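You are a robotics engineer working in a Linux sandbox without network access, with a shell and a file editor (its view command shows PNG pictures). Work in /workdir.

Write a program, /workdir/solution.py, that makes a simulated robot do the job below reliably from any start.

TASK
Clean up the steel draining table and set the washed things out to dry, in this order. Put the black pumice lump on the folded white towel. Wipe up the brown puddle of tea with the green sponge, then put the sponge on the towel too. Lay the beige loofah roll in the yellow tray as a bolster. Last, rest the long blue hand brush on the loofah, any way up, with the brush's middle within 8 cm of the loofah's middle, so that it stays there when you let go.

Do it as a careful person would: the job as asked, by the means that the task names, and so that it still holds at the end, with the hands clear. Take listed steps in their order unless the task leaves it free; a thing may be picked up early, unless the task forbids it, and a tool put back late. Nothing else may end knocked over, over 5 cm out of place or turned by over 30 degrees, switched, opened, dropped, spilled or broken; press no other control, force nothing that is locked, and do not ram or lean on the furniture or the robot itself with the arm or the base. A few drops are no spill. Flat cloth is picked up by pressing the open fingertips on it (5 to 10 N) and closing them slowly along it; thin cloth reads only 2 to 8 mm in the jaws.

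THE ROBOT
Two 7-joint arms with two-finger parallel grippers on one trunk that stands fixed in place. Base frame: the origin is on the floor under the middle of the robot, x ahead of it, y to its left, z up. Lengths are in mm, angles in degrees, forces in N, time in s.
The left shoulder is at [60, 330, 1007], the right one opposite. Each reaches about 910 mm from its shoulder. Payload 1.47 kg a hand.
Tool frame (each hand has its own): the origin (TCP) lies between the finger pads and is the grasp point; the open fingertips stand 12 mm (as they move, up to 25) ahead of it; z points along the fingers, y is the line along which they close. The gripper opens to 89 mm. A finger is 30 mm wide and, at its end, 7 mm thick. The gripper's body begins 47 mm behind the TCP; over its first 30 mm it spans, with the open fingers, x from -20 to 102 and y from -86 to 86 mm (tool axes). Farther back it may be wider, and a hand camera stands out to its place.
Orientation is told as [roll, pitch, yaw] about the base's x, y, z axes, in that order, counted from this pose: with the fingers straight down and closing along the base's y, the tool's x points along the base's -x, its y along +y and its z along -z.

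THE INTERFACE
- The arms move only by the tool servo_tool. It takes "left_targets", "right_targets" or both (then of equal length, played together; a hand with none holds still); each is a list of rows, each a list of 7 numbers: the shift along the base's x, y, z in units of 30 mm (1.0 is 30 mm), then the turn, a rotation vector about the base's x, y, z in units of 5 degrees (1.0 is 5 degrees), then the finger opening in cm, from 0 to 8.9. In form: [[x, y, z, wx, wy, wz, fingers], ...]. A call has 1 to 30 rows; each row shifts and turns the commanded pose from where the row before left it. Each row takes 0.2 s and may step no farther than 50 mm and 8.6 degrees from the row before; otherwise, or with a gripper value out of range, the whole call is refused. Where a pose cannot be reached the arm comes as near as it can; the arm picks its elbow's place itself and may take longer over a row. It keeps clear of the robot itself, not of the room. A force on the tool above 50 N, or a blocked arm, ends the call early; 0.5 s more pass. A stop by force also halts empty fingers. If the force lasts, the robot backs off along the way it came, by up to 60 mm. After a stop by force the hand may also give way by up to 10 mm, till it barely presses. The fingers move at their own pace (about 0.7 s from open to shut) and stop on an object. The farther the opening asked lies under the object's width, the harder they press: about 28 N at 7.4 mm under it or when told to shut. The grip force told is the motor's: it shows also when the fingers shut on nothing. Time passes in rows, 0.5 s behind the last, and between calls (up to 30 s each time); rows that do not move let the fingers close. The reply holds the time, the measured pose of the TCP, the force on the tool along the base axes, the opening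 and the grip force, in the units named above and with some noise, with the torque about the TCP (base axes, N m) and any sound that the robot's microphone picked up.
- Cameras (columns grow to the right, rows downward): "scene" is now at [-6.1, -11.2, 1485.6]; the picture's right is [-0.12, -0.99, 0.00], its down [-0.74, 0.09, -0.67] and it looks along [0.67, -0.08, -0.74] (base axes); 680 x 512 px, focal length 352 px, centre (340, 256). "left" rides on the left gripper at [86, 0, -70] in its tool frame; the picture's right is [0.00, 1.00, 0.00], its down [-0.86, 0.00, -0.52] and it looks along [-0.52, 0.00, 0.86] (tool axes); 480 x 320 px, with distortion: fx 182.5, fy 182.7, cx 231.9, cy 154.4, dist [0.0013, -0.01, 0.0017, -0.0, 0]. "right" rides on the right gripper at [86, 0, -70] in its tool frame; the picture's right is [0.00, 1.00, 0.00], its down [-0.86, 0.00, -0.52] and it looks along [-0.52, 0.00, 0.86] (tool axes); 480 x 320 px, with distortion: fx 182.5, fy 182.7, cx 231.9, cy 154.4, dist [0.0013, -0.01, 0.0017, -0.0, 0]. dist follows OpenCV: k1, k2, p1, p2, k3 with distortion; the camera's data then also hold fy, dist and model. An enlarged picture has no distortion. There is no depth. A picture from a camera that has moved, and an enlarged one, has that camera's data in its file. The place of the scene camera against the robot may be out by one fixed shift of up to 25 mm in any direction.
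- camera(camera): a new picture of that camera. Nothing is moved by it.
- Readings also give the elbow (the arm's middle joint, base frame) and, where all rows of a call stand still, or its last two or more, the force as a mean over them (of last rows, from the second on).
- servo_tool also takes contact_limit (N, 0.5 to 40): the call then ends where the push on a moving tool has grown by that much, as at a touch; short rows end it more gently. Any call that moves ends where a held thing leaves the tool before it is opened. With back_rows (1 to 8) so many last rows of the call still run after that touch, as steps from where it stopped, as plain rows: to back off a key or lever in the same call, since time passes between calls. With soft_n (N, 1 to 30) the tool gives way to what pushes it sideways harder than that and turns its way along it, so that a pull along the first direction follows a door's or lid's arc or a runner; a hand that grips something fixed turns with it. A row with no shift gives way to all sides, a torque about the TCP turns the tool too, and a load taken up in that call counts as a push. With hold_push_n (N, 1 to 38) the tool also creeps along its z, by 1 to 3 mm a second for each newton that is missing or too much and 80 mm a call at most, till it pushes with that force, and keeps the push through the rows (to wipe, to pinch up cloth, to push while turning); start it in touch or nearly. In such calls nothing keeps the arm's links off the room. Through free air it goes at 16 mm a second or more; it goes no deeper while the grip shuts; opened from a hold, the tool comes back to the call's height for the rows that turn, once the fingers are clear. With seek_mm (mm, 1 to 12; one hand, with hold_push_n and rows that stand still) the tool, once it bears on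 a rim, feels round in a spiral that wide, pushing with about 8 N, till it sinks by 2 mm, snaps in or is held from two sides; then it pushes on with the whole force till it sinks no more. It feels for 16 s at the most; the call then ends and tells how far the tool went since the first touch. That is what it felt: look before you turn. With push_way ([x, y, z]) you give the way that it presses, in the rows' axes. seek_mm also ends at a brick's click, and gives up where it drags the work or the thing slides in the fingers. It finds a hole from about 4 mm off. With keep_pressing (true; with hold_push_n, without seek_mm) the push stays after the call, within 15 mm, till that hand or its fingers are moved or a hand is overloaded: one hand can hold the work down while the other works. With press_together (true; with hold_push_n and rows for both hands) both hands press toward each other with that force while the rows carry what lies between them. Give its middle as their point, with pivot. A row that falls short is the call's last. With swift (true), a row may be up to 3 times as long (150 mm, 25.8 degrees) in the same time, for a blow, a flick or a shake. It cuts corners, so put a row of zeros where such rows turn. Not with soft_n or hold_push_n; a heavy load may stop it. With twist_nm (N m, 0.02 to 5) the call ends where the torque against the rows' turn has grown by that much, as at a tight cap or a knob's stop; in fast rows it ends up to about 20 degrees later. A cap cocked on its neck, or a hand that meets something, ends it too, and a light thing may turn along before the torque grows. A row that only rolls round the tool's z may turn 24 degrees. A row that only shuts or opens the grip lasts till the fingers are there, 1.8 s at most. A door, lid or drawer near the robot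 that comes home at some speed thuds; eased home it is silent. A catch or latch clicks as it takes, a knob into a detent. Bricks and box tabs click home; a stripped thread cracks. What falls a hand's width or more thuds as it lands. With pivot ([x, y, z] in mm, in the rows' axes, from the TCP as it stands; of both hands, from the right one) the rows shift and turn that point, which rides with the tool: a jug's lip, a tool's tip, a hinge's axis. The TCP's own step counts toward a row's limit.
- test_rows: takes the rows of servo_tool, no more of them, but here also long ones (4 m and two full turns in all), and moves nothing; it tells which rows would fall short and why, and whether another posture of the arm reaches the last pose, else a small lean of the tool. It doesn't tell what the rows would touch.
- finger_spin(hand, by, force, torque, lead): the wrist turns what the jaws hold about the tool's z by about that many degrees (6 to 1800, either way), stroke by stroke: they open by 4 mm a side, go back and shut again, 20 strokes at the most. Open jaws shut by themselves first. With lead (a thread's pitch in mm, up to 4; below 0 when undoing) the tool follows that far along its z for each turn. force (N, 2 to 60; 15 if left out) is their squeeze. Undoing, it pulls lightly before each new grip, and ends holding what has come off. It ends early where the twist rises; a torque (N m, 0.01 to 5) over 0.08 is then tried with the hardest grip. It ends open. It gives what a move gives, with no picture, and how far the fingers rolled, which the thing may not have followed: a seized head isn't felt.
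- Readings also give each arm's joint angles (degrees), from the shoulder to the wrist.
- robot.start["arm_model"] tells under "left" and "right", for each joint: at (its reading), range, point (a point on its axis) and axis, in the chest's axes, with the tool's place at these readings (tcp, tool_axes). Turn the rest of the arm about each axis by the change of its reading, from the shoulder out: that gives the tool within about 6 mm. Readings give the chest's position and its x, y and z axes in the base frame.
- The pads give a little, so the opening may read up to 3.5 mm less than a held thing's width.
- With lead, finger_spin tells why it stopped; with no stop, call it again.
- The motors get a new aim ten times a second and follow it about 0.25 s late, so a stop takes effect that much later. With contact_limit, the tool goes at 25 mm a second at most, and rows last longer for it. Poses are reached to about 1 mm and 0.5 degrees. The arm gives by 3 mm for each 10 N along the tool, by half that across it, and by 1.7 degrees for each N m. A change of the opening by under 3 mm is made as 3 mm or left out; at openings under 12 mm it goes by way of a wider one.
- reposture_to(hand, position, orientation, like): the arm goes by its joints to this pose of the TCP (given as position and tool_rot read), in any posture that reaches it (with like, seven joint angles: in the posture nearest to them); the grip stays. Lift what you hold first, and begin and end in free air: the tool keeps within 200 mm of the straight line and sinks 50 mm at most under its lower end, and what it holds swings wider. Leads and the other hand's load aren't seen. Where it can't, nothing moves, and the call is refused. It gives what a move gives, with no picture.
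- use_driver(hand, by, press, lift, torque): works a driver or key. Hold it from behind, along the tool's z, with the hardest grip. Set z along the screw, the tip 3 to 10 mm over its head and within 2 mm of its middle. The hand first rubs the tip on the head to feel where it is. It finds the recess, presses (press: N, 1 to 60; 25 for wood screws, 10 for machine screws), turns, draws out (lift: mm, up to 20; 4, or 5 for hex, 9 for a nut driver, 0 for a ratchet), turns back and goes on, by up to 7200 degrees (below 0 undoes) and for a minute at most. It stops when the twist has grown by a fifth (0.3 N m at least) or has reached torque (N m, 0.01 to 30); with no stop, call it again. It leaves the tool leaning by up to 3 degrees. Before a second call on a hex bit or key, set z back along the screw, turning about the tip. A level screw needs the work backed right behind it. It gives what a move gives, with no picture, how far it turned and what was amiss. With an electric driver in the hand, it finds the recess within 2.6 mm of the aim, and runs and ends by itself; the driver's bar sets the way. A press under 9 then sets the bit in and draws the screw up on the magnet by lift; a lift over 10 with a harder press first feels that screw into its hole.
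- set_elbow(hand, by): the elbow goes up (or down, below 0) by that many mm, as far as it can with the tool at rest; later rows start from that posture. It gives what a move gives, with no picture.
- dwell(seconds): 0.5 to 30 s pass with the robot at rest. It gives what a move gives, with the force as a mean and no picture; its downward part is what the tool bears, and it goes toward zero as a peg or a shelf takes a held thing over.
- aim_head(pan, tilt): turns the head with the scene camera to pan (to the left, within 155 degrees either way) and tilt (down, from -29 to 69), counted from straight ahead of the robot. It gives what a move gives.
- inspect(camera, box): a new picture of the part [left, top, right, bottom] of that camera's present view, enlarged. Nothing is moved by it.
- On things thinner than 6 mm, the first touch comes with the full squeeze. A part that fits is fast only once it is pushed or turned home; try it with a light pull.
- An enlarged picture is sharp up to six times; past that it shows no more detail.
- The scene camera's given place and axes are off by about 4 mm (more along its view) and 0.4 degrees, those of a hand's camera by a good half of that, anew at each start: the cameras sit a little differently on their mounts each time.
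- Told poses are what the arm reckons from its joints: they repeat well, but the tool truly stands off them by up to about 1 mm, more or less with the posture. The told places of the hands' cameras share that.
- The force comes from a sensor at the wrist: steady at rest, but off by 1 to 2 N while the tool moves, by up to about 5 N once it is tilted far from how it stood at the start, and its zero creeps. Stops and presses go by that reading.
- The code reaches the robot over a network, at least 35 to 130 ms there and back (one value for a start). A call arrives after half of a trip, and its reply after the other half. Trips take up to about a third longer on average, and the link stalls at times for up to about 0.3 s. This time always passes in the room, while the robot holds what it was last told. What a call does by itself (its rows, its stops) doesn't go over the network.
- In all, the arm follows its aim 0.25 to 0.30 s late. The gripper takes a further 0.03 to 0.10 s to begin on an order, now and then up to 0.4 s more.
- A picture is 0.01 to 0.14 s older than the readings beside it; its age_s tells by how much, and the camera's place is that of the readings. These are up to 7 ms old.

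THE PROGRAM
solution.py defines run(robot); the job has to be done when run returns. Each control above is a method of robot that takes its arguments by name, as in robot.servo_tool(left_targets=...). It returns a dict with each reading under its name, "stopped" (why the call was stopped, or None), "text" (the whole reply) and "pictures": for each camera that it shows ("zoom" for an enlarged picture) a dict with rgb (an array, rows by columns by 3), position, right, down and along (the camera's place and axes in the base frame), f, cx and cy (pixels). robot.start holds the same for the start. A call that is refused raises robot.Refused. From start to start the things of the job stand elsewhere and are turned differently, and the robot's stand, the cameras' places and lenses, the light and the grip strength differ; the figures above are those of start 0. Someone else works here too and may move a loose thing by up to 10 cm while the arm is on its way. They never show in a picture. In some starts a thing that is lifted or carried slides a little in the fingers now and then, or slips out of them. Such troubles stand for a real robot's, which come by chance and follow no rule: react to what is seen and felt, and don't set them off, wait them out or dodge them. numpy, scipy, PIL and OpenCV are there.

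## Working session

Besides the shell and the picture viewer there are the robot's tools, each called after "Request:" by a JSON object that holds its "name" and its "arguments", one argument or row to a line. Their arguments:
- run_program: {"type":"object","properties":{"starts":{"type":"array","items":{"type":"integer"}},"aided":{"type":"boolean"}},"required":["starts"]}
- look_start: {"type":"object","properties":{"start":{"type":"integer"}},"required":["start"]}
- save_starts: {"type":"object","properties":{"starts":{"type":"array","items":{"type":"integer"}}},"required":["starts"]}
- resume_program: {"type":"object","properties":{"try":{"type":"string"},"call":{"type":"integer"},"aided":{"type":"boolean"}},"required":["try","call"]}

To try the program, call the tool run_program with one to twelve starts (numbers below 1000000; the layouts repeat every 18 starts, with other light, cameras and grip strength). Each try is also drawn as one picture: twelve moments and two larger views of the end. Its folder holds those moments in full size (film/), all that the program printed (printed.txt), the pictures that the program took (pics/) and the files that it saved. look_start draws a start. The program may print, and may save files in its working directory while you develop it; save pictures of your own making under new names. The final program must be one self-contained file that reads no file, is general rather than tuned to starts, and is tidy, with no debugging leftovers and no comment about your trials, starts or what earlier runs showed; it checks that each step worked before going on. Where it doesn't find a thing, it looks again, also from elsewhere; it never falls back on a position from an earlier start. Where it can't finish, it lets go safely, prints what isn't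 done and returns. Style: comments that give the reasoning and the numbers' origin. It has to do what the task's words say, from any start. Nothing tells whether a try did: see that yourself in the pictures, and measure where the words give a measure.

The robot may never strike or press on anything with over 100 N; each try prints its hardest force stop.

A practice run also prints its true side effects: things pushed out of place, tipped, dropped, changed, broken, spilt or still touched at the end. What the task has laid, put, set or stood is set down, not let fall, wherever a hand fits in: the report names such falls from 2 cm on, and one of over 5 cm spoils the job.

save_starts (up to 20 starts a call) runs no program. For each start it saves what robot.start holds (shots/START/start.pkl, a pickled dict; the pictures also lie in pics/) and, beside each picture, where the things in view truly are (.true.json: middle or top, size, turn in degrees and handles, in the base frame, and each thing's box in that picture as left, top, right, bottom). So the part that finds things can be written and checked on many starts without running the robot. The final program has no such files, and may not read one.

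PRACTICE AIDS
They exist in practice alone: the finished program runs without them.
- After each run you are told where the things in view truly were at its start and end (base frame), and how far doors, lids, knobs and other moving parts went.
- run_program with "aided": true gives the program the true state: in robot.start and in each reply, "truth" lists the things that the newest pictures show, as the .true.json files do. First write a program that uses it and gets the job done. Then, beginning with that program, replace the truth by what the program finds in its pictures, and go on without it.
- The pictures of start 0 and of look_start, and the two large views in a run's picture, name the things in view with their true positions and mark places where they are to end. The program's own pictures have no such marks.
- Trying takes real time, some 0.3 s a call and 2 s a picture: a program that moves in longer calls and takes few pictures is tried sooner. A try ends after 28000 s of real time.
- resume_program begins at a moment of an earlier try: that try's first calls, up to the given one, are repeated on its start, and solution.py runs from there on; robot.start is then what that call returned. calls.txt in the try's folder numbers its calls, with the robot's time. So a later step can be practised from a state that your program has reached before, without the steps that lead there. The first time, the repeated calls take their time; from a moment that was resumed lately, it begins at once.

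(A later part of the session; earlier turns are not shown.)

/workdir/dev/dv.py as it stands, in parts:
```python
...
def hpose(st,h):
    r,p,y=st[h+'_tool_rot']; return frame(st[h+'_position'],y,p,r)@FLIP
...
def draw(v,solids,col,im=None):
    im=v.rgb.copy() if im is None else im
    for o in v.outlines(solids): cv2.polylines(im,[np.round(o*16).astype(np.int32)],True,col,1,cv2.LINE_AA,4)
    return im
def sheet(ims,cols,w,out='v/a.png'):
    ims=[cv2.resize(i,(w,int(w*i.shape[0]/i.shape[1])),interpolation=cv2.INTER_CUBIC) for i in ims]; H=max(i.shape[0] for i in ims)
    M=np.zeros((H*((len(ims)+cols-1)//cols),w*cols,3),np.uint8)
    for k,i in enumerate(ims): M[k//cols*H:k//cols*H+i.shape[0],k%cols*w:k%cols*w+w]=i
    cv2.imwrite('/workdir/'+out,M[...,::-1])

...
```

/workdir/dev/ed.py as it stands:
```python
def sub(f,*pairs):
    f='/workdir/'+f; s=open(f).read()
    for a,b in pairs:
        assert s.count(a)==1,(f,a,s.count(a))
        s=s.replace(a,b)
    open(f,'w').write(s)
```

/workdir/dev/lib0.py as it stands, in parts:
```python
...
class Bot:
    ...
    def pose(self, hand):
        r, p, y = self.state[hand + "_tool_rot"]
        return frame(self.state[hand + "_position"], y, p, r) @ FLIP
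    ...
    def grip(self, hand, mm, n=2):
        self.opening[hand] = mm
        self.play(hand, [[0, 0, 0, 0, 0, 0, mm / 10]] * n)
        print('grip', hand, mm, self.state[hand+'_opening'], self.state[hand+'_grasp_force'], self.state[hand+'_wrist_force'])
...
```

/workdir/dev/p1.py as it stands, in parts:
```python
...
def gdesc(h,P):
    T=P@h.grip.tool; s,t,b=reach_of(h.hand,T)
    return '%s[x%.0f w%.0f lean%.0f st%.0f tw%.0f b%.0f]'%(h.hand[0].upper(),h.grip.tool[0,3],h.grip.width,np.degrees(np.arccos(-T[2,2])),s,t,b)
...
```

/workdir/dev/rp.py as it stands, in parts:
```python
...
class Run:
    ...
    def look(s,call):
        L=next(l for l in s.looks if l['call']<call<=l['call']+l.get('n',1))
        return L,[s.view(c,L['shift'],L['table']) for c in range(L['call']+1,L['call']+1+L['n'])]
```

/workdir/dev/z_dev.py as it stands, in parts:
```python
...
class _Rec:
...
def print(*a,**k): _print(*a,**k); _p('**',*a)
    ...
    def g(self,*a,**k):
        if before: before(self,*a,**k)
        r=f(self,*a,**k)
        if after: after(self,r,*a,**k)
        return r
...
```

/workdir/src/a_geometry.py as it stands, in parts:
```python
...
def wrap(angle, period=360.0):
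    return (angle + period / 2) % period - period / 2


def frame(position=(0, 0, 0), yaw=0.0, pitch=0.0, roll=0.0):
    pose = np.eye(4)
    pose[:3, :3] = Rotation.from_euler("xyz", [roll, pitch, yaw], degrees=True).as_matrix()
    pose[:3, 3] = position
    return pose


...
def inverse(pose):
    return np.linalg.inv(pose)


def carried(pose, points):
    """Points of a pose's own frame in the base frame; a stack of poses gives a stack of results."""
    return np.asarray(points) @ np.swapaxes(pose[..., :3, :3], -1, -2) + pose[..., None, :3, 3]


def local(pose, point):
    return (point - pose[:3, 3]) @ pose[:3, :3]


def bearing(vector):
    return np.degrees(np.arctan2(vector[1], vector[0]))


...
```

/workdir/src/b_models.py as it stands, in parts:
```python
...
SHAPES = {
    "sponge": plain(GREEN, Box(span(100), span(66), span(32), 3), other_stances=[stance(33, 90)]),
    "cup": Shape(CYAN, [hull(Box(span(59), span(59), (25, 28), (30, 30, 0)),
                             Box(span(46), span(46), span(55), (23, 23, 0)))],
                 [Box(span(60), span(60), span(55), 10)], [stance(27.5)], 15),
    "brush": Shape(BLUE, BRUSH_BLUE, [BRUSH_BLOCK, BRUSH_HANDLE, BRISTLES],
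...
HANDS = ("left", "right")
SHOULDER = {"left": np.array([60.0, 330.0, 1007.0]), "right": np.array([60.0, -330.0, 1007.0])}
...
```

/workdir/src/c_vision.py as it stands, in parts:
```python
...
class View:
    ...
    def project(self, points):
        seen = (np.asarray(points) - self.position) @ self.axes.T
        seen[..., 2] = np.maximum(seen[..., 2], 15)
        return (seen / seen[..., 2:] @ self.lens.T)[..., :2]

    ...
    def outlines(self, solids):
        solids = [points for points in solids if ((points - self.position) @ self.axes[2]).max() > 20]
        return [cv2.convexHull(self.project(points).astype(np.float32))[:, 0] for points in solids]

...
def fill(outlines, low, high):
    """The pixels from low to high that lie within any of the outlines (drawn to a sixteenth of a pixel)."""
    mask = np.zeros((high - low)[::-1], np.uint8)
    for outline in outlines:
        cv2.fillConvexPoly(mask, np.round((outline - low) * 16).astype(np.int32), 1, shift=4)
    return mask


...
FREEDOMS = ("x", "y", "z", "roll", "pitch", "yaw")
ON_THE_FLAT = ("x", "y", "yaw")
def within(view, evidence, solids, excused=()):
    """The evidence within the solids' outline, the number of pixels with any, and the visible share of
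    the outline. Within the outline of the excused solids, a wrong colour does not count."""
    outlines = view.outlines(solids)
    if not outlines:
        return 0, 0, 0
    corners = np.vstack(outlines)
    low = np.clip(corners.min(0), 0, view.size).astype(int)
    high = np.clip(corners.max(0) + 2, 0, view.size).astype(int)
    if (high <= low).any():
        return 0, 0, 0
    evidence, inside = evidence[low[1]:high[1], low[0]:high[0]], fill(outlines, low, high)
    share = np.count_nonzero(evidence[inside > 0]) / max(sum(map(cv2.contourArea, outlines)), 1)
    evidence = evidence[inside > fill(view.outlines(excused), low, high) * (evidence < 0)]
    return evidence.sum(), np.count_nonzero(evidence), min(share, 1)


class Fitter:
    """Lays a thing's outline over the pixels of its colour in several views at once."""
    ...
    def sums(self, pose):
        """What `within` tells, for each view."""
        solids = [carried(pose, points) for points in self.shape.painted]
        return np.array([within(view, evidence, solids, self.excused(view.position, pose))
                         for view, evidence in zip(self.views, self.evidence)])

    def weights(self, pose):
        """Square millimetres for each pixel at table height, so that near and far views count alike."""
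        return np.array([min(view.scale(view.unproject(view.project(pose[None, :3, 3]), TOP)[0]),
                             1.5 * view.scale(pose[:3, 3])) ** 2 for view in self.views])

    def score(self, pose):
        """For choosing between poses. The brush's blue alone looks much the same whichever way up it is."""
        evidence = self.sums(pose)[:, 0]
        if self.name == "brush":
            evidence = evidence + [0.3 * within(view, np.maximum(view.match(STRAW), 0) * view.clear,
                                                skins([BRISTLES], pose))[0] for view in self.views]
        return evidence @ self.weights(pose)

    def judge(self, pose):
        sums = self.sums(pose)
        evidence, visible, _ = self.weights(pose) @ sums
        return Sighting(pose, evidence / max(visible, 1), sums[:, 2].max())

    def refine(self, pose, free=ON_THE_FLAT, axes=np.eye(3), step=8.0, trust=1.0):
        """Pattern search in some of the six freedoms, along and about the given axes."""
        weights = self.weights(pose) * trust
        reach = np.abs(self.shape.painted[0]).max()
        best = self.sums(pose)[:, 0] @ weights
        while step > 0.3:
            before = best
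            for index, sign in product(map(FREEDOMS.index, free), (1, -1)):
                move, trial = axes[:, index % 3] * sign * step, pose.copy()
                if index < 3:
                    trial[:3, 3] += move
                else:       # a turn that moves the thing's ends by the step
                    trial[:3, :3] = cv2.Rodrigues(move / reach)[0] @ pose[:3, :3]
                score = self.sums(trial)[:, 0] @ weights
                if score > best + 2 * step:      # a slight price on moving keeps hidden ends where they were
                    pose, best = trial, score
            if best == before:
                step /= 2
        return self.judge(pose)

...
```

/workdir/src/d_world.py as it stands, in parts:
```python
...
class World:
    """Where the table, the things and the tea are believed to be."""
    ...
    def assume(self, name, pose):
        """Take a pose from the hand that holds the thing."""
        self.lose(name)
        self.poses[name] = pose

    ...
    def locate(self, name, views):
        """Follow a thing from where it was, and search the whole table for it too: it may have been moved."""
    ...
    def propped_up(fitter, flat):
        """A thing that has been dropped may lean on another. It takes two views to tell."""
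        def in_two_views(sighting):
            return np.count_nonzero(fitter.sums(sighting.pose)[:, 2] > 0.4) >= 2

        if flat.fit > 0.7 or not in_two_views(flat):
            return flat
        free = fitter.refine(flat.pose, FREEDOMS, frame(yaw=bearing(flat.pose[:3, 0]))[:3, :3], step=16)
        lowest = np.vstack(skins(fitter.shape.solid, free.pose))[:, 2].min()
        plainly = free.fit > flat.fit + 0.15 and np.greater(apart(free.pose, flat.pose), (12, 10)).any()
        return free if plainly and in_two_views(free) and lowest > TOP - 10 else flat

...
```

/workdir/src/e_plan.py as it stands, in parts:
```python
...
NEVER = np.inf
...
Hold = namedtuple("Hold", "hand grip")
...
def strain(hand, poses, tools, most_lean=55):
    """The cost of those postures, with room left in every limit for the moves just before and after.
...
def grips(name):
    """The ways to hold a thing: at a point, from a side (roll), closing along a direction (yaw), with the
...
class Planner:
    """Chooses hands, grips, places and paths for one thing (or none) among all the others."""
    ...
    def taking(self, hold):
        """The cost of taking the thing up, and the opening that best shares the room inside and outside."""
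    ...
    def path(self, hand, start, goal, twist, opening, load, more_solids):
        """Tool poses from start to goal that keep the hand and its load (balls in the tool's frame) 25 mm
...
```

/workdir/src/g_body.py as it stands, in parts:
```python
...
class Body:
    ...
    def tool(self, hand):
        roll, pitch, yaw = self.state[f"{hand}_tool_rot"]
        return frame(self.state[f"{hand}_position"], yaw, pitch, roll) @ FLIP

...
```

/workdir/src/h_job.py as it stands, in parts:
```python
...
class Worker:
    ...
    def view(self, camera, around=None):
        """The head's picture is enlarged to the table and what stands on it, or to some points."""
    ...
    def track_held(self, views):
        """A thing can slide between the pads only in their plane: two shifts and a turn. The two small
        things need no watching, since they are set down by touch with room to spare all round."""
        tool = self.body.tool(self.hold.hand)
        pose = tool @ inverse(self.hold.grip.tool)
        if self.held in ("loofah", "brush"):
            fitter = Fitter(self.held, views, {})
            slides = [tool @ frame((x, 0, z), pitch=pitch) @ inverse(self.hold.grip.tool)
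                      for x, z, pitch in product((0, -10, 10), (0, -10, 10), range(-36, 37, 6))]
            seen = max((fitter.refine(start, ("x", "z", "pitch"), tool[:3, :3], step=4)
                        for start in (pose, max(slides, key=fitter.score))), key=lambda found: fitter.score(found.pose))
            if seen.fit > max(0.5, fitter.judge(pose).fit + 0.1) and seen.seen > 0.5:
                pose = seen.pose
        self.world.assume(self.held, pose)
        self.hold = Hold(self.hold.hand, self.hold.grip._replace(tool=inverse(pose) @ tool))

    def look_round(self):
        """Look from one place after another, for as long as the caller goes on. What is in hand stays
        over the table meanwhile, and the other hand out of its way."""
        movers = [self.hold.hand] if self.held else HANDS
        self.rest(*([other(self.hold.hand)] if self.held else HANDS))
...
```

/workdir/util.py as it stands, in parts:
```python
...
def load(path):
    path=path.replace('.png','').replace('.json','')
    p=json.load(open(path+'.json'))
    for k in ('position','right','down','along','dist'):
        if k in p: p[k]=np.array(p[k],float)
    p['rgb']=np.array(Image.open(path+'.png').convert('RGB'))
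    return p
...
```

```bash
cd /workdir && for s in 2 10 14; do echo "== $s"; awk '/route brush/{f=1} f' runs/039_start$s/trace.txt | head -32 | cut -c1-230; done
```

```text
== 2
[ 79 160.5] route brush 9.6 R[x39 w36 lean42 st578 tw-19 b58] meet(680,91,1105)16 L[x-0 w36 lean17 st582 tw22 b91] (682,16,954)
[ 84 178.3]   see 2 spo cup bru tra soa dis(7,7,0|2) tow?(7,-2,0|1) loo pum
[ 85 181.9]   fingers right 70 -> 70.1, 0.0 N (762,-131,994)
[ 88 188.0]   fingers right 26 -> 36.0, 27.1 N (822,-127,919)
[ 89 190.2] route brush 7.2 R[x39 w36 lean42 st574 tw-21 b59] meet(680,91,1105)16 L[x-0 w36 lean17 st582 tw22 b91] (682,16,954)
[ 98 205.7]   see 1 spo? cup bru#(-5,2,2|0) tra soa? dis(7,7,0|2) tow(7,-2,0|1) loo pum?
[101 213.2]   fingers left 26 -> 36.0, 27.1 N (678,98,1105)
[102 214.6]   fingers right 69 -> 68.5, 0.1 N (722,82,1105)
[107 224.3] route brush 0.7 L[x-0 w36 lean90 st424 tw16 b49]  L[x-0 w36 lean17 st582 tw22 b91] (682,16,954)
[112 231.8]   slid 8.2 mm 0.9 deg
[112 231.8]   see 2 spo cup bru#(-1,-0,11|-0) tra? soa? dis?(7,7,0|2) tow(7,-2,0|1) loo? pum(-5,-6,-1|0)
[115 235.9]   slid 12.1 mm 1.6 deg
[115 235.9]   see 2 spo(13,-8,-1|-1) cup bru#(-10,0,19|-0) tra soa dis?(7,7,0|2) tow(7,-2,0|1) loo pum(-5,-6,-1|0)
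[115 235.9]   gauge along -0.7 lateral 2.5 yaw 0.0
[118 239.1]   see 2 spo(13,-8,-1|-1) cup bru#(-10,-0,19|-1) tra soa? dis?(7,7,0|2) tow(7,-2,0|1) loo pum(-5,-6,-1|0)
[118 239.1] route brush inf
[118 239.1] ** Trying again: no way was found to move the brush.
[120 239.1]   see 2 spo(13,-8,-1|-1) cup bru#(-10,-0,19|-1) tra soa? dis?(7,7,0|2) tow(7,-2,0|1) loo pum(-5,-6,-1|0)
[120 239.1] route brush inf
[120 239.1] ** Trying again: no way was found to move the brush.
[122 239.1]   see 2 spo(13,-8,-1|-1) cup bru#(-10,-0,19|-1) tra soa? dis?(7,7,0|2) tow(7,-2,0|1) loo pum(-5,-6,-1|0)
[122 239.1] route brush inf
[122 239.1] ** Trying again: no way was found to move the brush.
[124 239.1]   see 2 spo(13,-8,-1|-1) cup bru#(-10,-0,19|-1) tra soa? dis?(7,7,0|2) tow(7,-2,0|1) loo pum(-5,-6,-1|0)
[124 239.1] route brush inf
[124 239.1] ** Trying again: no way was found to move the brush.
[126 239.1]   see 2 spo(13,-8,-1|-1) cup bru#(-10,-0,19|-1) tra soa? dis?(7,7,0|2) tow(7,-2,0|1) loo pum(-5,-6,-1|0)
[126 239.1] route brush inf
[126 239.1] ** Trying again: no way was found to move the brush.
[128 239.1]   see 2 spo(13,-8,-1|-1) cup bru#(-10,-0,19|-1) tra soa? dis?(7,7,0|2) tow(7,-2,0|1) loo pum(-5,-6,-1|0)
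[128 239.1] route brush inf
[128 239.1] ** Trying again: no way was found to move the brush.
== 10
[ 86 168.5] route brush inf
[ 86 168.5] ** Trying again: no way was found to move the brush.
[ 88 168.5]   see 2 spo cup bru tra soa(5,-5,0|-2) dis tow?(5,-2,0|2) loo pum?
[ 88 168.5] route brush inf
[ 88 168.5] ** Trying again: no way was found to move the brush.
[ 90 168.5]   see 2 spo cup bru tra soa(5,-5,0|-2) dis tow?(5,-2,0|2) loo pum?
[ 90 168.5] route brush inf
[ 90 168.5] ** Trying again: no way was found to move the brush.
[ 92 168.5]   see 2 spo cup bru tra soa(5,-5,0|-2) dis tow?(5,-2,0|2) loo pum?
[ 92 168.5] route brush inf
[ 92 168.5] ** Trying again: no way was found to move the brush.
[ 94 168.5]   see 2 spo cup bru tra soa(5,-5,0|-2) dis tow?(5,-2,0|2) loo pum?
[ 94 168.5] route brush inf
[ 94 168.5] ** Trying again: no way was found to move the brush.
[ 96 168.5]   see 2 spo cup bru tra soa(5,-5,0|-2) dis tow?(5,-2,0|2) loo pum?
[ 96 168.5] route brush inf
[ 96 168.5] ** Trying again: no way was found to move the brush.
[ 98 168.5]   see 2 spo cup bru tra soa(5,-5,0|-2) dis tow?(5,-2,0|2) loo pum?
[ 98 168.5] route brush inf
[ 98 168.5] ** Trying again: no way was found to move the brush.
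[100 168.5]   see 2 spo cup bru tra soa(5,-5,0|-2) dis tow?(5,-2,0|2) loo pum?
[100 168.5] route brush 36.1 R[x52 w36 lean15 st461 tw125 b98] meet(578,-196,1105)-30 L[x-4 w36 lean39 st628 tw38 b64] (670,-232,890)
[103 214.2]   see 2 spo? cup bru tra soa(4,-3,0|-7) dis tow?(5,-2,0|2) loo pum?
[104 217.3]   fingers right 70 -> 69.5, 0.0 N (498,-640,1014)
[107 223.5]   fingers right 26 -> 35.7, 21.0 N (498,-664,919)
[108 225.7] route brush 33.4 R[x52 w36 lean15 st461 tw125 b98] meet(578,-196,1105)-30 L[x-4 w36 lean39 st628 tw38 b64] (670,-232,890)
[108 225.7] ** Trying again: the right hand has no clear path.
[110 225.7]   see 2 spo? cup bru#(-0,-2,1|0) tra soa dis tow?(5,-2,0|2) loo pum?
[110 225.7] route brush 33.5 R[x52 w36 lean15 st479 tw126 b103] meet(578,-196,1105)-45 L[x-4 w36 lean39 st628 tw38 b64] (670,-232,890)
[110 225.7] ** Trying again: the right hand has no clear path.
[112 225.7]   see 2 spo? cup bru#(-0,-2,1|0) tra soa dis tow?(5,-2,0|2) loo pum?
[112 225.7] route brush 34.1 R[x52 w36 lean15 st479 tw126 b103] meet(521,-253,1105)-30 L[x-4 w36 lean39 st628 tw38 b64] (670,-232,890)
== 14
[ 80 165.9] route brush 10.4 R[x-2 w36 lean32 st574 tw-33 b74] meet(613,143,1105)15 L[x43 w36 lean17 st612 tw-63 b98] (698,114,954)
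[ 86 185.4]   see 2 spo cup bru(23,-6,0|0) tra soa dis(5,-0,0|1) tow loo pum(5,0,-1|0)
[ 86 185.4] route brush 10.8 R[x-4 w36 lean42 st567 tw-37 b64] meet(683,63,1105)15 L[x43 w36 lean17 st609 tw-63 b98] (694,112,954)
[ 89 195.2]   see 2 spo cup bru(15,-4,0|0) tra soa dis tow loo pum(7,2,-1|0)
[ 90 199.0]   fingers right 60 -> 60.0, 0.1 N (729,-88,993)
[ 93 205.2]   fingers right 26 -> 36.0, 26.7 N (787,-96,920)
[ 94 207.4] route brush 6.7 R[x-4 w36 lean42 st560 tw-37 b64] meet(683,63,1105)15 L[x43 w36 lean17 st609 tw-63 b98] (694,112,954)
[103 224.4]   see 1 spo? cup bru#(14,2,-0|0) tra soa dis? tow loo pum?(7,2,-1|0)
[106 231.3]   fingers left 26 -> 36.0, 26.6 N (724,80,1106)
[107 232.9]   fingers right 69 -> 68.4, 0.0 N (685,42,1106)
[112 243.6] route brush 2.3 L[x43 w36 lean90 st473 tw15 b48]  L[x43 w36 lean17 st609 tw-63 b98] (694,112,954)
[117 254.4]   slid 12.0 mm 0.0 deg
[117 254.4]   see 2 spo cup bru#(1,-10,9|-0) tra soa? dis? tow loo? pum(7,2,-1|0)
[120 257.9]   see 2 spo cup bru#(1,-10,9|0) tra soa dis? tow loo pum(7,2,-1|0)
[120 257.9]   gauge along -1.1 lateral 3.1 yaw -0.8
[123 260.9]   see 2 spo cup? bru#(1,-10,10|0) tra soa dis? tow loo pum(7,2,-1|0)
[123 260.9] route brush inf
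[123 260.9] ** Trying again: no way was found to move the brush.
[125 260.9]   see 2 spo cup? bru#(1,-10,10|0) tra soa dis? tow loo pum(7,2,-1|0)
[125 260.9] route brush inf
[125 260.9] ** Trying again: no way was found to move the brush.
[127 260.9]   see 2 spo cup? bru#(1,-10,10|0) tra soa dis? tow loo pum(7,2,-1|0)
[127 260.9] route brush inf
[127 260.9] ** Trying again: no way was found to move the brush.
[129 260.9]   see 2 spo cup? bru#(1,-10,10|0) tra soa dis? tow loo pum(7,2,-1|0)
[129 260.9] route brush inf
[129 260.9] ** Trying again: no way was found to move the brush.
[131 260.9]   see 2 spo cup? bru#(1,-10,10|0) tra soa dis? tow loo pum(7,2,-1|0)
[131 260.9] route brush inf
[131 260.9] ** Trying again: no way was found to move the brush.
[133 260.9]   see 2 spo cup? bru#(1,-10,10|0) tra soa dis? tow loo pum(7,2,-1|0)
[133 260.9] route brush inf
```

```bash
cd /workdir && cat > /tmp/d1.py <<'EOF'
exec(open('/workdir/dev/rp.py').read())
ims=[]
for n,c in (('039_start2',111),('039_start14',116)):
    r=Run(n); L,V=r.look(c); tool=hpose(L['state'],L['hold'][0]); P=tool@inverse(L['hold'][1][0]); Q=L['after']['brush']
    F=Fitter('brush',V,{}); print(L['truth']['brush'],P[:3,3].round(1),Q[:3,3].round(1),F.judge(P).fit,F.judge(Q).fit,F.weights(P)); print(F.sums(P).round(1),F.sums(Q).round(1))
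    for v,e in zip(V,F.evidence):
        sol=lambda P:[carried(P,p) for p in SHAPES['brush'].painted]
        im=draw(v,sol(Q),(0,255,0),draw(v,sol(P),(255,0,0)))
        if v.from_head:
            u=v.project(P[:3,3]).astype(int); im=im[max(u[1]-80,0):u[1]+80,max(u[0]-120,0):u[0]+120]
        ims.append(im)
sheet(ims,2,640)
EOF
python3 /tmp/d1.py
```

```text
([657.0, -81.0, 1030.0], -6.0, 174) [ 652.6  -81.  1033.5] [ 656.3  -81.4 1040.8] 0.7640812560844056 0.944346306115303 [3.91096815 0.81091483]
[[ 930.6 1219.     0.7]
 [ 600.   780.     0.7]] [[1039.6 1075.     0.6]
 [ 689.6  879.     0.7]]
([582.0, 111.0, 1036.0], -82.0, 175) [ 583.4   97.4 1033.3] [ 582.9  101.4 1044.6] 0.2832256977767256 0.8667564703778868 [3.53269135 0.91633621]
[[ 456.7 2508.     0.8]
 [1474.3 1753.     0.7]] [[1886.9 2166.     0.8]
 [1490.9 1772.     0.7]]
```

View /workdir/v/a.png

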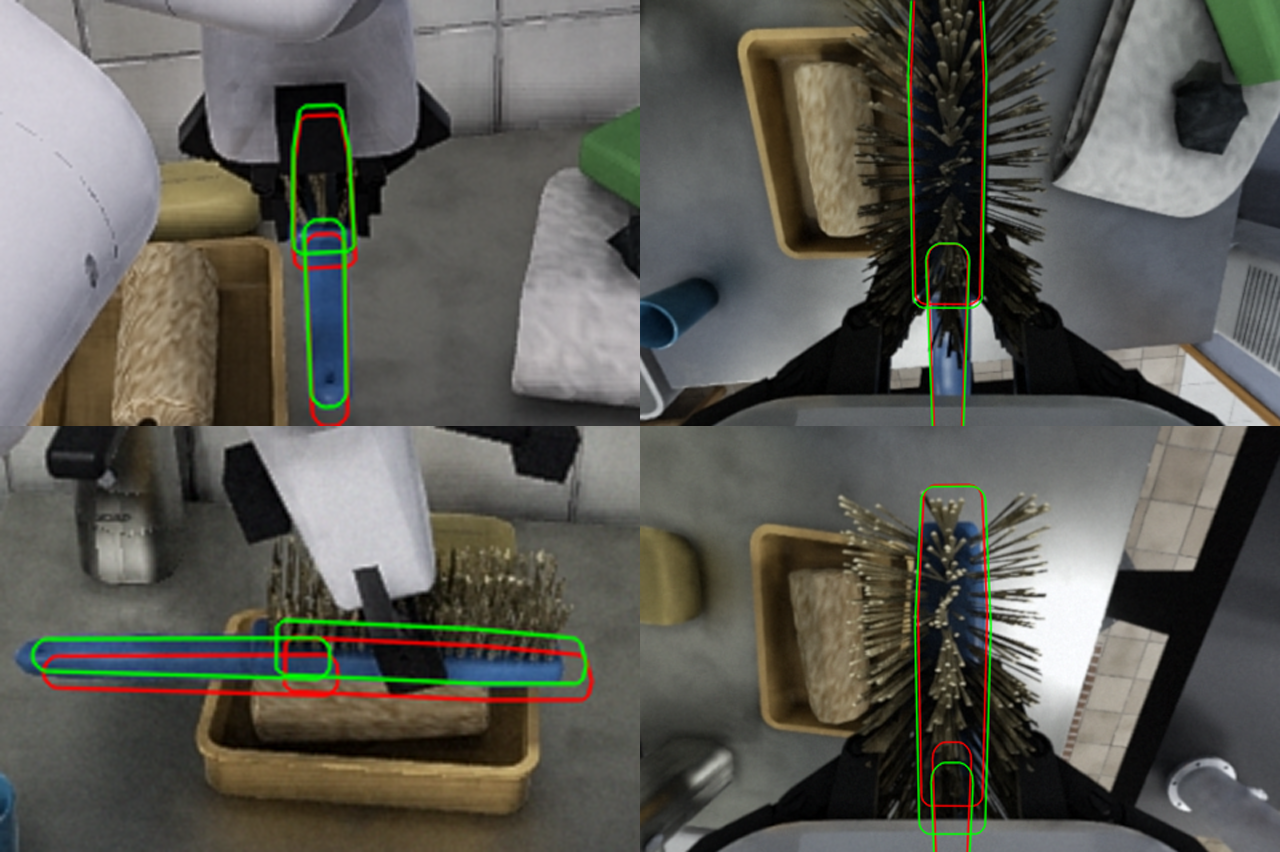

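```bash
cd /workdir && cat > /tmp/d1.py <<'EOF'
exec(open('/workdir/dev/rp.py').read())
ims=[]
for n,c in (('039_start14',85),('039_start14',88)):
    r=Run(n); L,V=r.look(c); T=L['truth']['brush']; P=frame(T[0],T[1]); Q=L['after']['brush']
    F=Fitter('brush',V,L['poses']); print(T,L['poses']['brush'][:3,3].round(1),Q[:3,3].round(1),F.judge(P).fit,F.judge(Q).fit,F.weights(P)); print(F.sums(P).round(1),F.sums(Q).round(1))
    for d in range(-10,31,5): print(d,(F.sums(P@frame((d,0,0)))[:,0]*F.weights(P)).round(),end='; ')
    print()
    for v,e in zip(V,F.evidence):
        sol=lambda P:[carried(P,p) for p in SHAPES['brush'].painted]
        im=draw(v,sol(Q),(0,255,0),draw(v,sol(P),(255,0,0)))
        if v.from_head:
            u=v.project(P[:3,3]).astype(int); im=im[max(u[1]-80,0):u[1]+80,max(u[0]-120,0):u[0]+120]
        ims.append(im)
sheet(ims,2,640)
EOF
python3 /tmp/d1.py
```

```text
([777.0, -93.0, 899.0], -9.0, 0) [774.7 -98.9 899. ] [799.7 -98.9 899. ] 0.765488320964012 0.8528344782024028 [3.55161651 1.86461454]
[[ 815.5 1016.     0.6]
 [5284.3 6997.     0.9]] [[ 619.   818.     0.5]
 [5752.6 6564.     0.9]]
-10 [2626. 9988.]; -5 [ 2774. 10025.]; 0 [2896. 9853.]; 5 [2987. 9780.]; 10 [2970. 9698.]; 15 [2837. 9607.]; 20 [2712. 9443.]; 25 [2583. 9311.]; 30 [2474. 9215.]; 
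([777.0, -93.0, 899.0], -9.0, 0) [799.7 -98.9 899. ] [791.7 -97.4 899. ] 0.7947586587198844 0.8118120324941283 [3.55226503 1.80991714]
[[ 550.1  698.     0.4]
 [4984.3 6260.     0.8]] [[ 426.5  569.     0.4]
 [5291.5 6433.     0.9]]
-10 [1701. 9110.]; -5 [1824. 9150.]; 0 [1954. 9021.]; 5 [2065. 8777.]; 10 [2042. 8540.]; 15 [1929. 8286.]; 20 [1803. 7994.]; 25 [1676. 7762.]; 30 [1586. 7499.]; 
```

View /workdir/v/a.png

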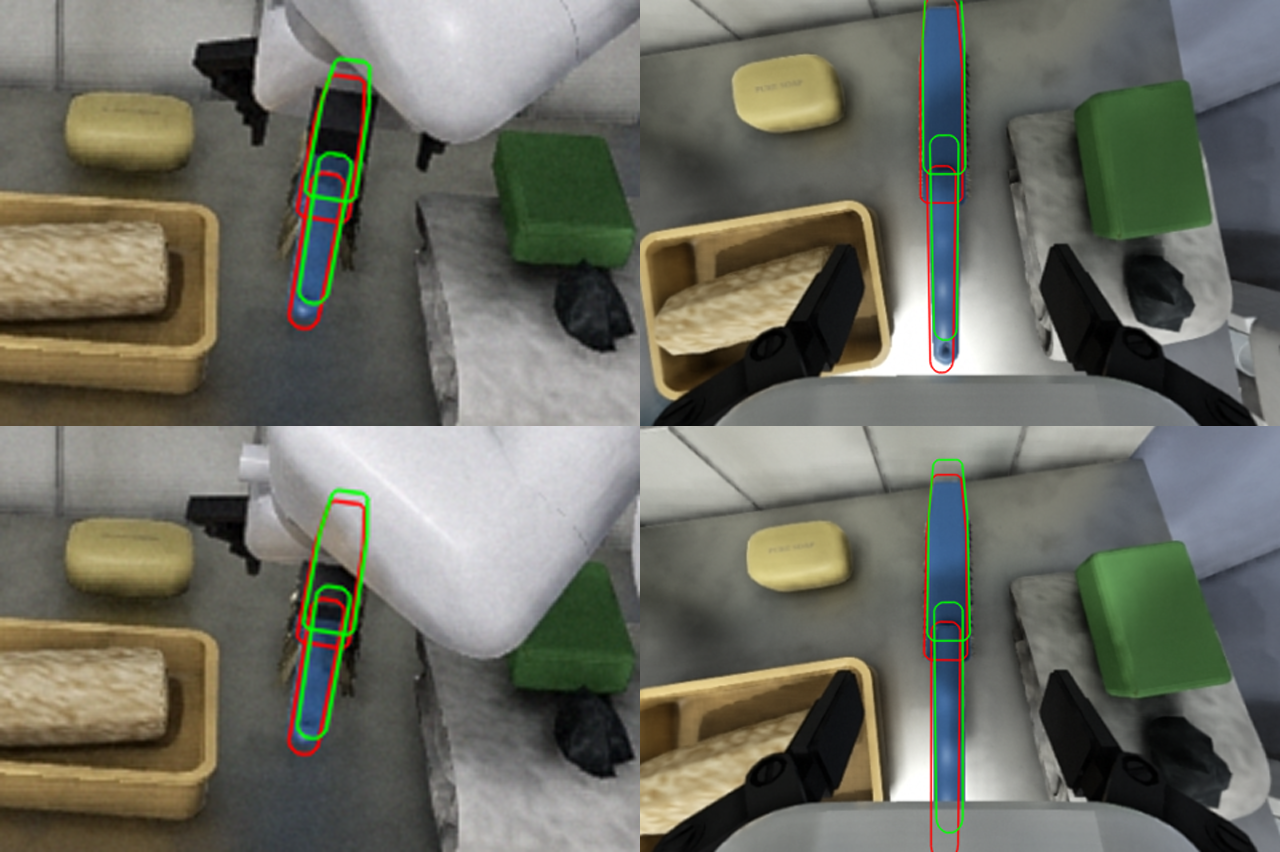

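```bash
cd /workdir && cat > /tmp/ed5.py <<'EOF'
import sys; sys.path.insert(0,'/workdir/dev')
from ed import sub
sub('src/c_vision.py',
('''axes=np.eye(3), step=8.0, trust=1.0):
        """Pattern search in some of the six freedoms, along and about the given axes."""
''','''step=8.0, trust=1.0):
        """Pattern search in some of the six freedoms. It goes by the thing's own axes (levelled, if the
        thing lies on the flat), since a step off a long thing's axis costs more than it can gain."""
        axes = frame(yaw=bearing(pose[:3, 0]))[:3, :3] if free == ON_THE_FLAT else pose[:3, :3]
'''),
('''        while step > 0.3:
            before = best
            for index, sign in product(map(FREEDOMS.index, free), (1, -1)):
''','''        while step > 0.3:
            before = best
            axes = frame(yaw=bearing(pose[:3, 0]))[:3, :3] if free == ON_THE_FLAT else pose[:3, :3]
            for index, sign in product(map(FREEDOMS.index, free), (1, -1)):
'''),
('''        axes = frame(yaw=bearing(pose[:3, 0]))[:3, :3] if free == ON_THE_FLAT else pose[:3, :3]
        weights''','''        weights'''))
sub('src/d_world.py',("FREEDOMS, frame(yaw=bearing(flat.pose[:3, 0]))[:3, :3], step=16)","FREEDOMS, step=16)"))
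EOF
python3 /tmp/ed5.py; cat > dev/t16.py <<'EOF'
# close-look errors of the thing about to be taken (refine only), in its own axes
exec(open('/workdir/dev/rp.py').read())
for n in sys.argv[1:]:
    r=Run(n); out=[]
    for L in r.looks[:26]:
        if L.get('n')!=2 or L['held']: continue
        _,V=r.look(L['call']+1)
        for nm in ('brush','loofah','sponge'):
            if nm not in L['poses'] or nm not in L['truth']: continue
            T=L['truth'][nm]; P=frame(T[0],T[1])
            if np.linalg.norm(P[:3,3]-V[1].position)>260: continue
            w=World(L['table']); w.poses=dict(L['poses']); w.locate(nm,V)
            if nm in w.exact: Q=w.poses[nm]; out.append('%d %s(%.0f,%.0f|%.0f)'%(L['call']+1,nm[:3],*local(P,Q[:3,3])[:2],wrap(bearing(Q[:3,0])-T[1],180)))
    print(n,' '.join(out))
EOF
python3 dev/t16.py 039_start14 039_start2 039_start10 & python3 dev/t16.py 035_start0 035_start5 035_start13; wait
```

```text
039_start14 29 spo(1,-2|-1) 59 spo(0,-1|-0) 64 loo(-2,-0|-0) 79 loo(1,-1|-0) 85 bru(-7,-2|0) 85 spo(1,3|1) 88 bru(-5,-2|0) 88 spo(1,3|1)
039_start2 11 loo(1,-0|-0) 29 spo(1,2|-1) 59 spo(1,3|-0) 63 loo(-1,3|-0) 78 loo(-1,2|-0) 83 bru(-3,2|-0)
039_start10 37 spo(-2,-1|1) 67 spo(-1,-1|-1) 70 loo(-1,-2|2) 85 loo(2,0|-0) 87 loo(2,1|0) 89 loo(2,1|-0) 91 loo(2,1|-0) 93 loo(1,1|-0) 95 loo(1,1|-0) 97 loo(2,1|-0) 99 loo(1,1|-0) 102 bru(-2,-2|0)
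035_start0 53 spo(0,-0|-0) 81 spo(2,-0|0) 85 loo(0,2|-0) 100 loo(-1,3|-1) 105 bru(-2,0|1) 142 bru(-1,3|-0)
035_start5 13 loo(5,-1|1) 35 loo(6,-1|0) 111 spo(2,-0|-1) 140 spo(3,0|-1) 146 loo(-2,-1|1)
035_start13 67 spo(4,1|-0) 95 spo(5,1|-0) 99 loo(-0,0|1) 114 loo(-0,1|0) 157 bru(-26,2|2)
```

```bash
cd /workdir && cat > /tmp/ed6.py <<'EOF'
import sys; sys.path.insert(0,'/workdir/dev')
from ed import sub
sub('src/c_vision.py',
('''Within the outline of the excused solids, a wrong colour does not count."""''','''Before the excused solids the right colour counts half and a wrong one not at all."""'''),
('''    evidence, inside = evidence[low[1]:high[1], low[0]:high[0]], fill(outlines, low, high)
    share = np.count_nonzero(evidence[inside > 0]) / max(sum(map(cv2.contourArea, outlines)), 1)
    evidence = evidence[inside > fill(view.outlines(excused), low, high) * (evidence < 0)]
    return evidence.sum(), np.count_nonzero(evidence), min(share, 1)
''','''    inside = fill(outlines, low, high) > 0
    evidence = evidence[low[1]:high[1], low[0]:high[0]][inside]
    counts = np.where(fill(view.outlines(excused), low, high)[inside], 0.5 * (evidence > 0), evidence != 0)
    share = np.count_nonzero(evidence) / max(sum(map(cv2.contourArea, outlines)), 1)
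    return (evidence * counts).sum(), counts.sum(), min(share, 1)
'''))
sub('src/h_job.py',
('''        tool = self.body.tool(self.hold.hand)
        pose = tool @ inverse(self.hold.grip.tool)
        if self.held in ("loofah", "brush"):
            fitter = Fitter(self.held, views, {})
            slides = [tool @ frame((x, 0, z), pitch=pitch) @ inverse(self.hold.grip.tool)
                      for x, z, pitch in product((0, -10, 10), (0, -10, 10), range(-36, 37, 6))]
            seen = max((fitter.refine(start, ("x", "z", "pitch"), tool[:3, :3], step=4)
                        for start in (pose, max(slides, key=fitter.score))), key=lambda found: fitter.score(found.pose))
            if seen.fit > max(0.5, fitter.judge(pose).fit + 0.1) and seen.seen > 0.5:
                pose = seen.pose
        self.world.assume(self.held, pose)
''','''        tool = self.body.tool(self.hold.hand)
        pose = tool @ inverse(self.hold.grip.tool)
        if self.held in ("loofah", "brush"):
            fitter = Fitter(self.held, views, {})
            pads = frame(tool[:3, 3]) @ frame(-pose[:3, 3]) @ pose       # the thing's axes, at the TCP
            turns = [pads @ frame((0, 0, z), pitch=pitch) @ inverse(pads) @ pose
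                     for z, pitch in product((0, -10, 10), range(-36, 37, 6))]
            seen = max((fitter.refine(start, ("x", "z", "pitch")) for start in (pose, max(turns, key=fitter.score))),
                       key=lambda sighting: fitter.score(sighting.pose))
            if seen.fit > max(0.5, fitter.judge(pose).fit + 0.1) and seen.seen > 0.5:
                # This far above the table the head's camera may be 8 mm out, so less is no slide.
                slide = inverse(pads) @ seen.pose @ inverse(pose) @ pads
                x, z, pitch = slide[0, 3], slide[2, 3], np.degrees(np.arctan2(slide[0, 2], slide[0, 0]))
                pose = pads @ frame((x * (abs(x) > 9), 0, z * (abs(z) > 13)), pitch=pitch * (abs(pitch) > 3)) \\
                    @ inverse(pads) @ pose
        self.world.assume(self.held, pose)
'''))
EOF
python3 /tmp/ed6.py; python3 dev/t16.py 039_start14 039_start2 039_start10 & python3 dev/t16.py 035_start0 035_start5 035_start13; wait
cat > /tmp/d2.py <<'EOF'
exec(open('/workdir/dev/p1.py').read().split("if __name__")[0])
import pickle
R=pickle.load(open('/workdir/runs/039_start10/rec.pkl','rb'))
L=[l for l in R['looks'] if l['call']==86][0]
w=World(L['table']); w.poses=dict(L['after'])
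print(L['table'][:3,3].round(),bearing(L['table'][:3,0]))
for n,P in w.poses.items(): print(n,local(w.table,P[:3,3]).round(),round(wrap(bearing(P[:3,0])-bearing(w.table[:3,0]))))
for h in HANDS: print(h,local(w.table,SHOULDER[h]).round())
P=Planner(w,'brush'); G=grips('brush'); tools=np.array([g.tool for g in G])
for h in HANDS:
    s=strain(h,w.poses['brush'][None],tools)[:,0]
    for k in np.argsort(s)[:14]:
        if s[k]<NEVER: print(gdesc(Hold(h,G[k]),w.poses['brush']),'%.1f'%s[k],'%.1f'%G[k].cost,P.taking(Hold(h,G[k])))
EOF
python3 /tmp/d2.py
```

```text
039_start14 29 spo(1,-2|-1) 59 spo(0,-1|-0) 64 loo(-2,-0|-0) 79 loo(1,-1|-0) 85 bru(-7,-2|0) 85 spo(1,3|1) 88 bru(-5,-2|0) 88 spo(1,3|1)
039_start2 11 loo(1,-0|-0) 29 spo(1,2|-1) 59 spo(1,3|-0) 63 loo(-1,3|-0) 78 loo(-1,2|-0) 83 bru(-3,2|-0)
039_start10 37 spo(-2,-1|1) 67 spo(-1,-1|-1) 70 loo(-2,-2|2) 85 loo(2,0|0) 87 loo(2,1|0) 89 loo(1,1|-0) 91 loo(2,1|-0) 93 loo(2,1|-0) 95 loo(1,1|-0) 97 loo(1,1|-0) 99 loo(-0,1|-0) 102 bru(-2,-2|0)
035_start0 53 spo(0,-0|-0) 81 spo(2,-0|0) 85 loo(0,2|-0) 100 loo(-1,3|-1) 105 bru(-2,0|1) 142 bru(7,3|0)
035_start5 13 loo(7,-1|1) 35 loo(12,-1|0) 111 spo(2,-0|-1) 140 spo(3,0|-1) 146 loo(-2,-1|1)
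035_start13 67 spo(4,1|-0) 95 spo(5,1|-0) 99 loo(-0,0|1) 114 loo(-0,1|0) 157 bru(5,1|1)
[ 542. -444.  860.] -45.00000000000001
cup [-142.  275.   28.] 78
brush [ 163. -223.   39.] 136
tray [-66.  60.  20.] 85
soap [194.  20.  18.] 88
dispenser [156. 261.  78.] 2
towel [-133. -284.   27.] 97
pumice [-123. -336.   68.] 161
sponge [-139. -237.   70.] 1
loofah [-66.  61.  34.] 85
left [-888.  206.  147.]
right [-422. -261.  147.]
R[x8 w36 lean12 st493 tw-50 b98] 0.1 2.2 (inf, 70)
R[x25 w36 lean0 st517 tw-50 b105] 0.1 0.6 (inf, 70)
R[x48 w36 lean0 st503 tw-51 b106] 0.1 0.0 (inf, 70)
R[x28 w36 lean12 st482 tw-52 b99] 0.1 0.7 (inf, 70)
R[x68 w36 lean0 st491 tw-53 b106] 0.1 0.4 (inf, 70)
R[x10 w36 lean22 st465 tw-53 b92] 0.1 2.5 (0.0, 70)
R[x5 w36 lean0 st530 tw-48 b105] 0.1 2.1 (inf, 70)
R[x51 w36 lean12 st469 tw-54 b99] 0.1 0.1 (np.float64(2.5734535722118537), 70)
R[x30 w36 lean22 st455 tw-55 b93] 0.1 1.1 (0.0, 70)
R[x90 w36 lean0 st479 tw-55 b106] 0.1 2.0 (inf, 70)
R[x71 w36 lean12 st459 tw-56 b100] 0.1 0.6 (0.0, 70)
R[x86 w36 lean15 st522 tw-54 b114] 0.1 2.2 (inf, 70)
R[x53 w36 lean22 st443 tw-57 b94] 0.1 0.5 (0.0, 70)
R[x12 w36 lean32 st440 tw-57 b87] 0.1 3.1 (0.0, 70)
```

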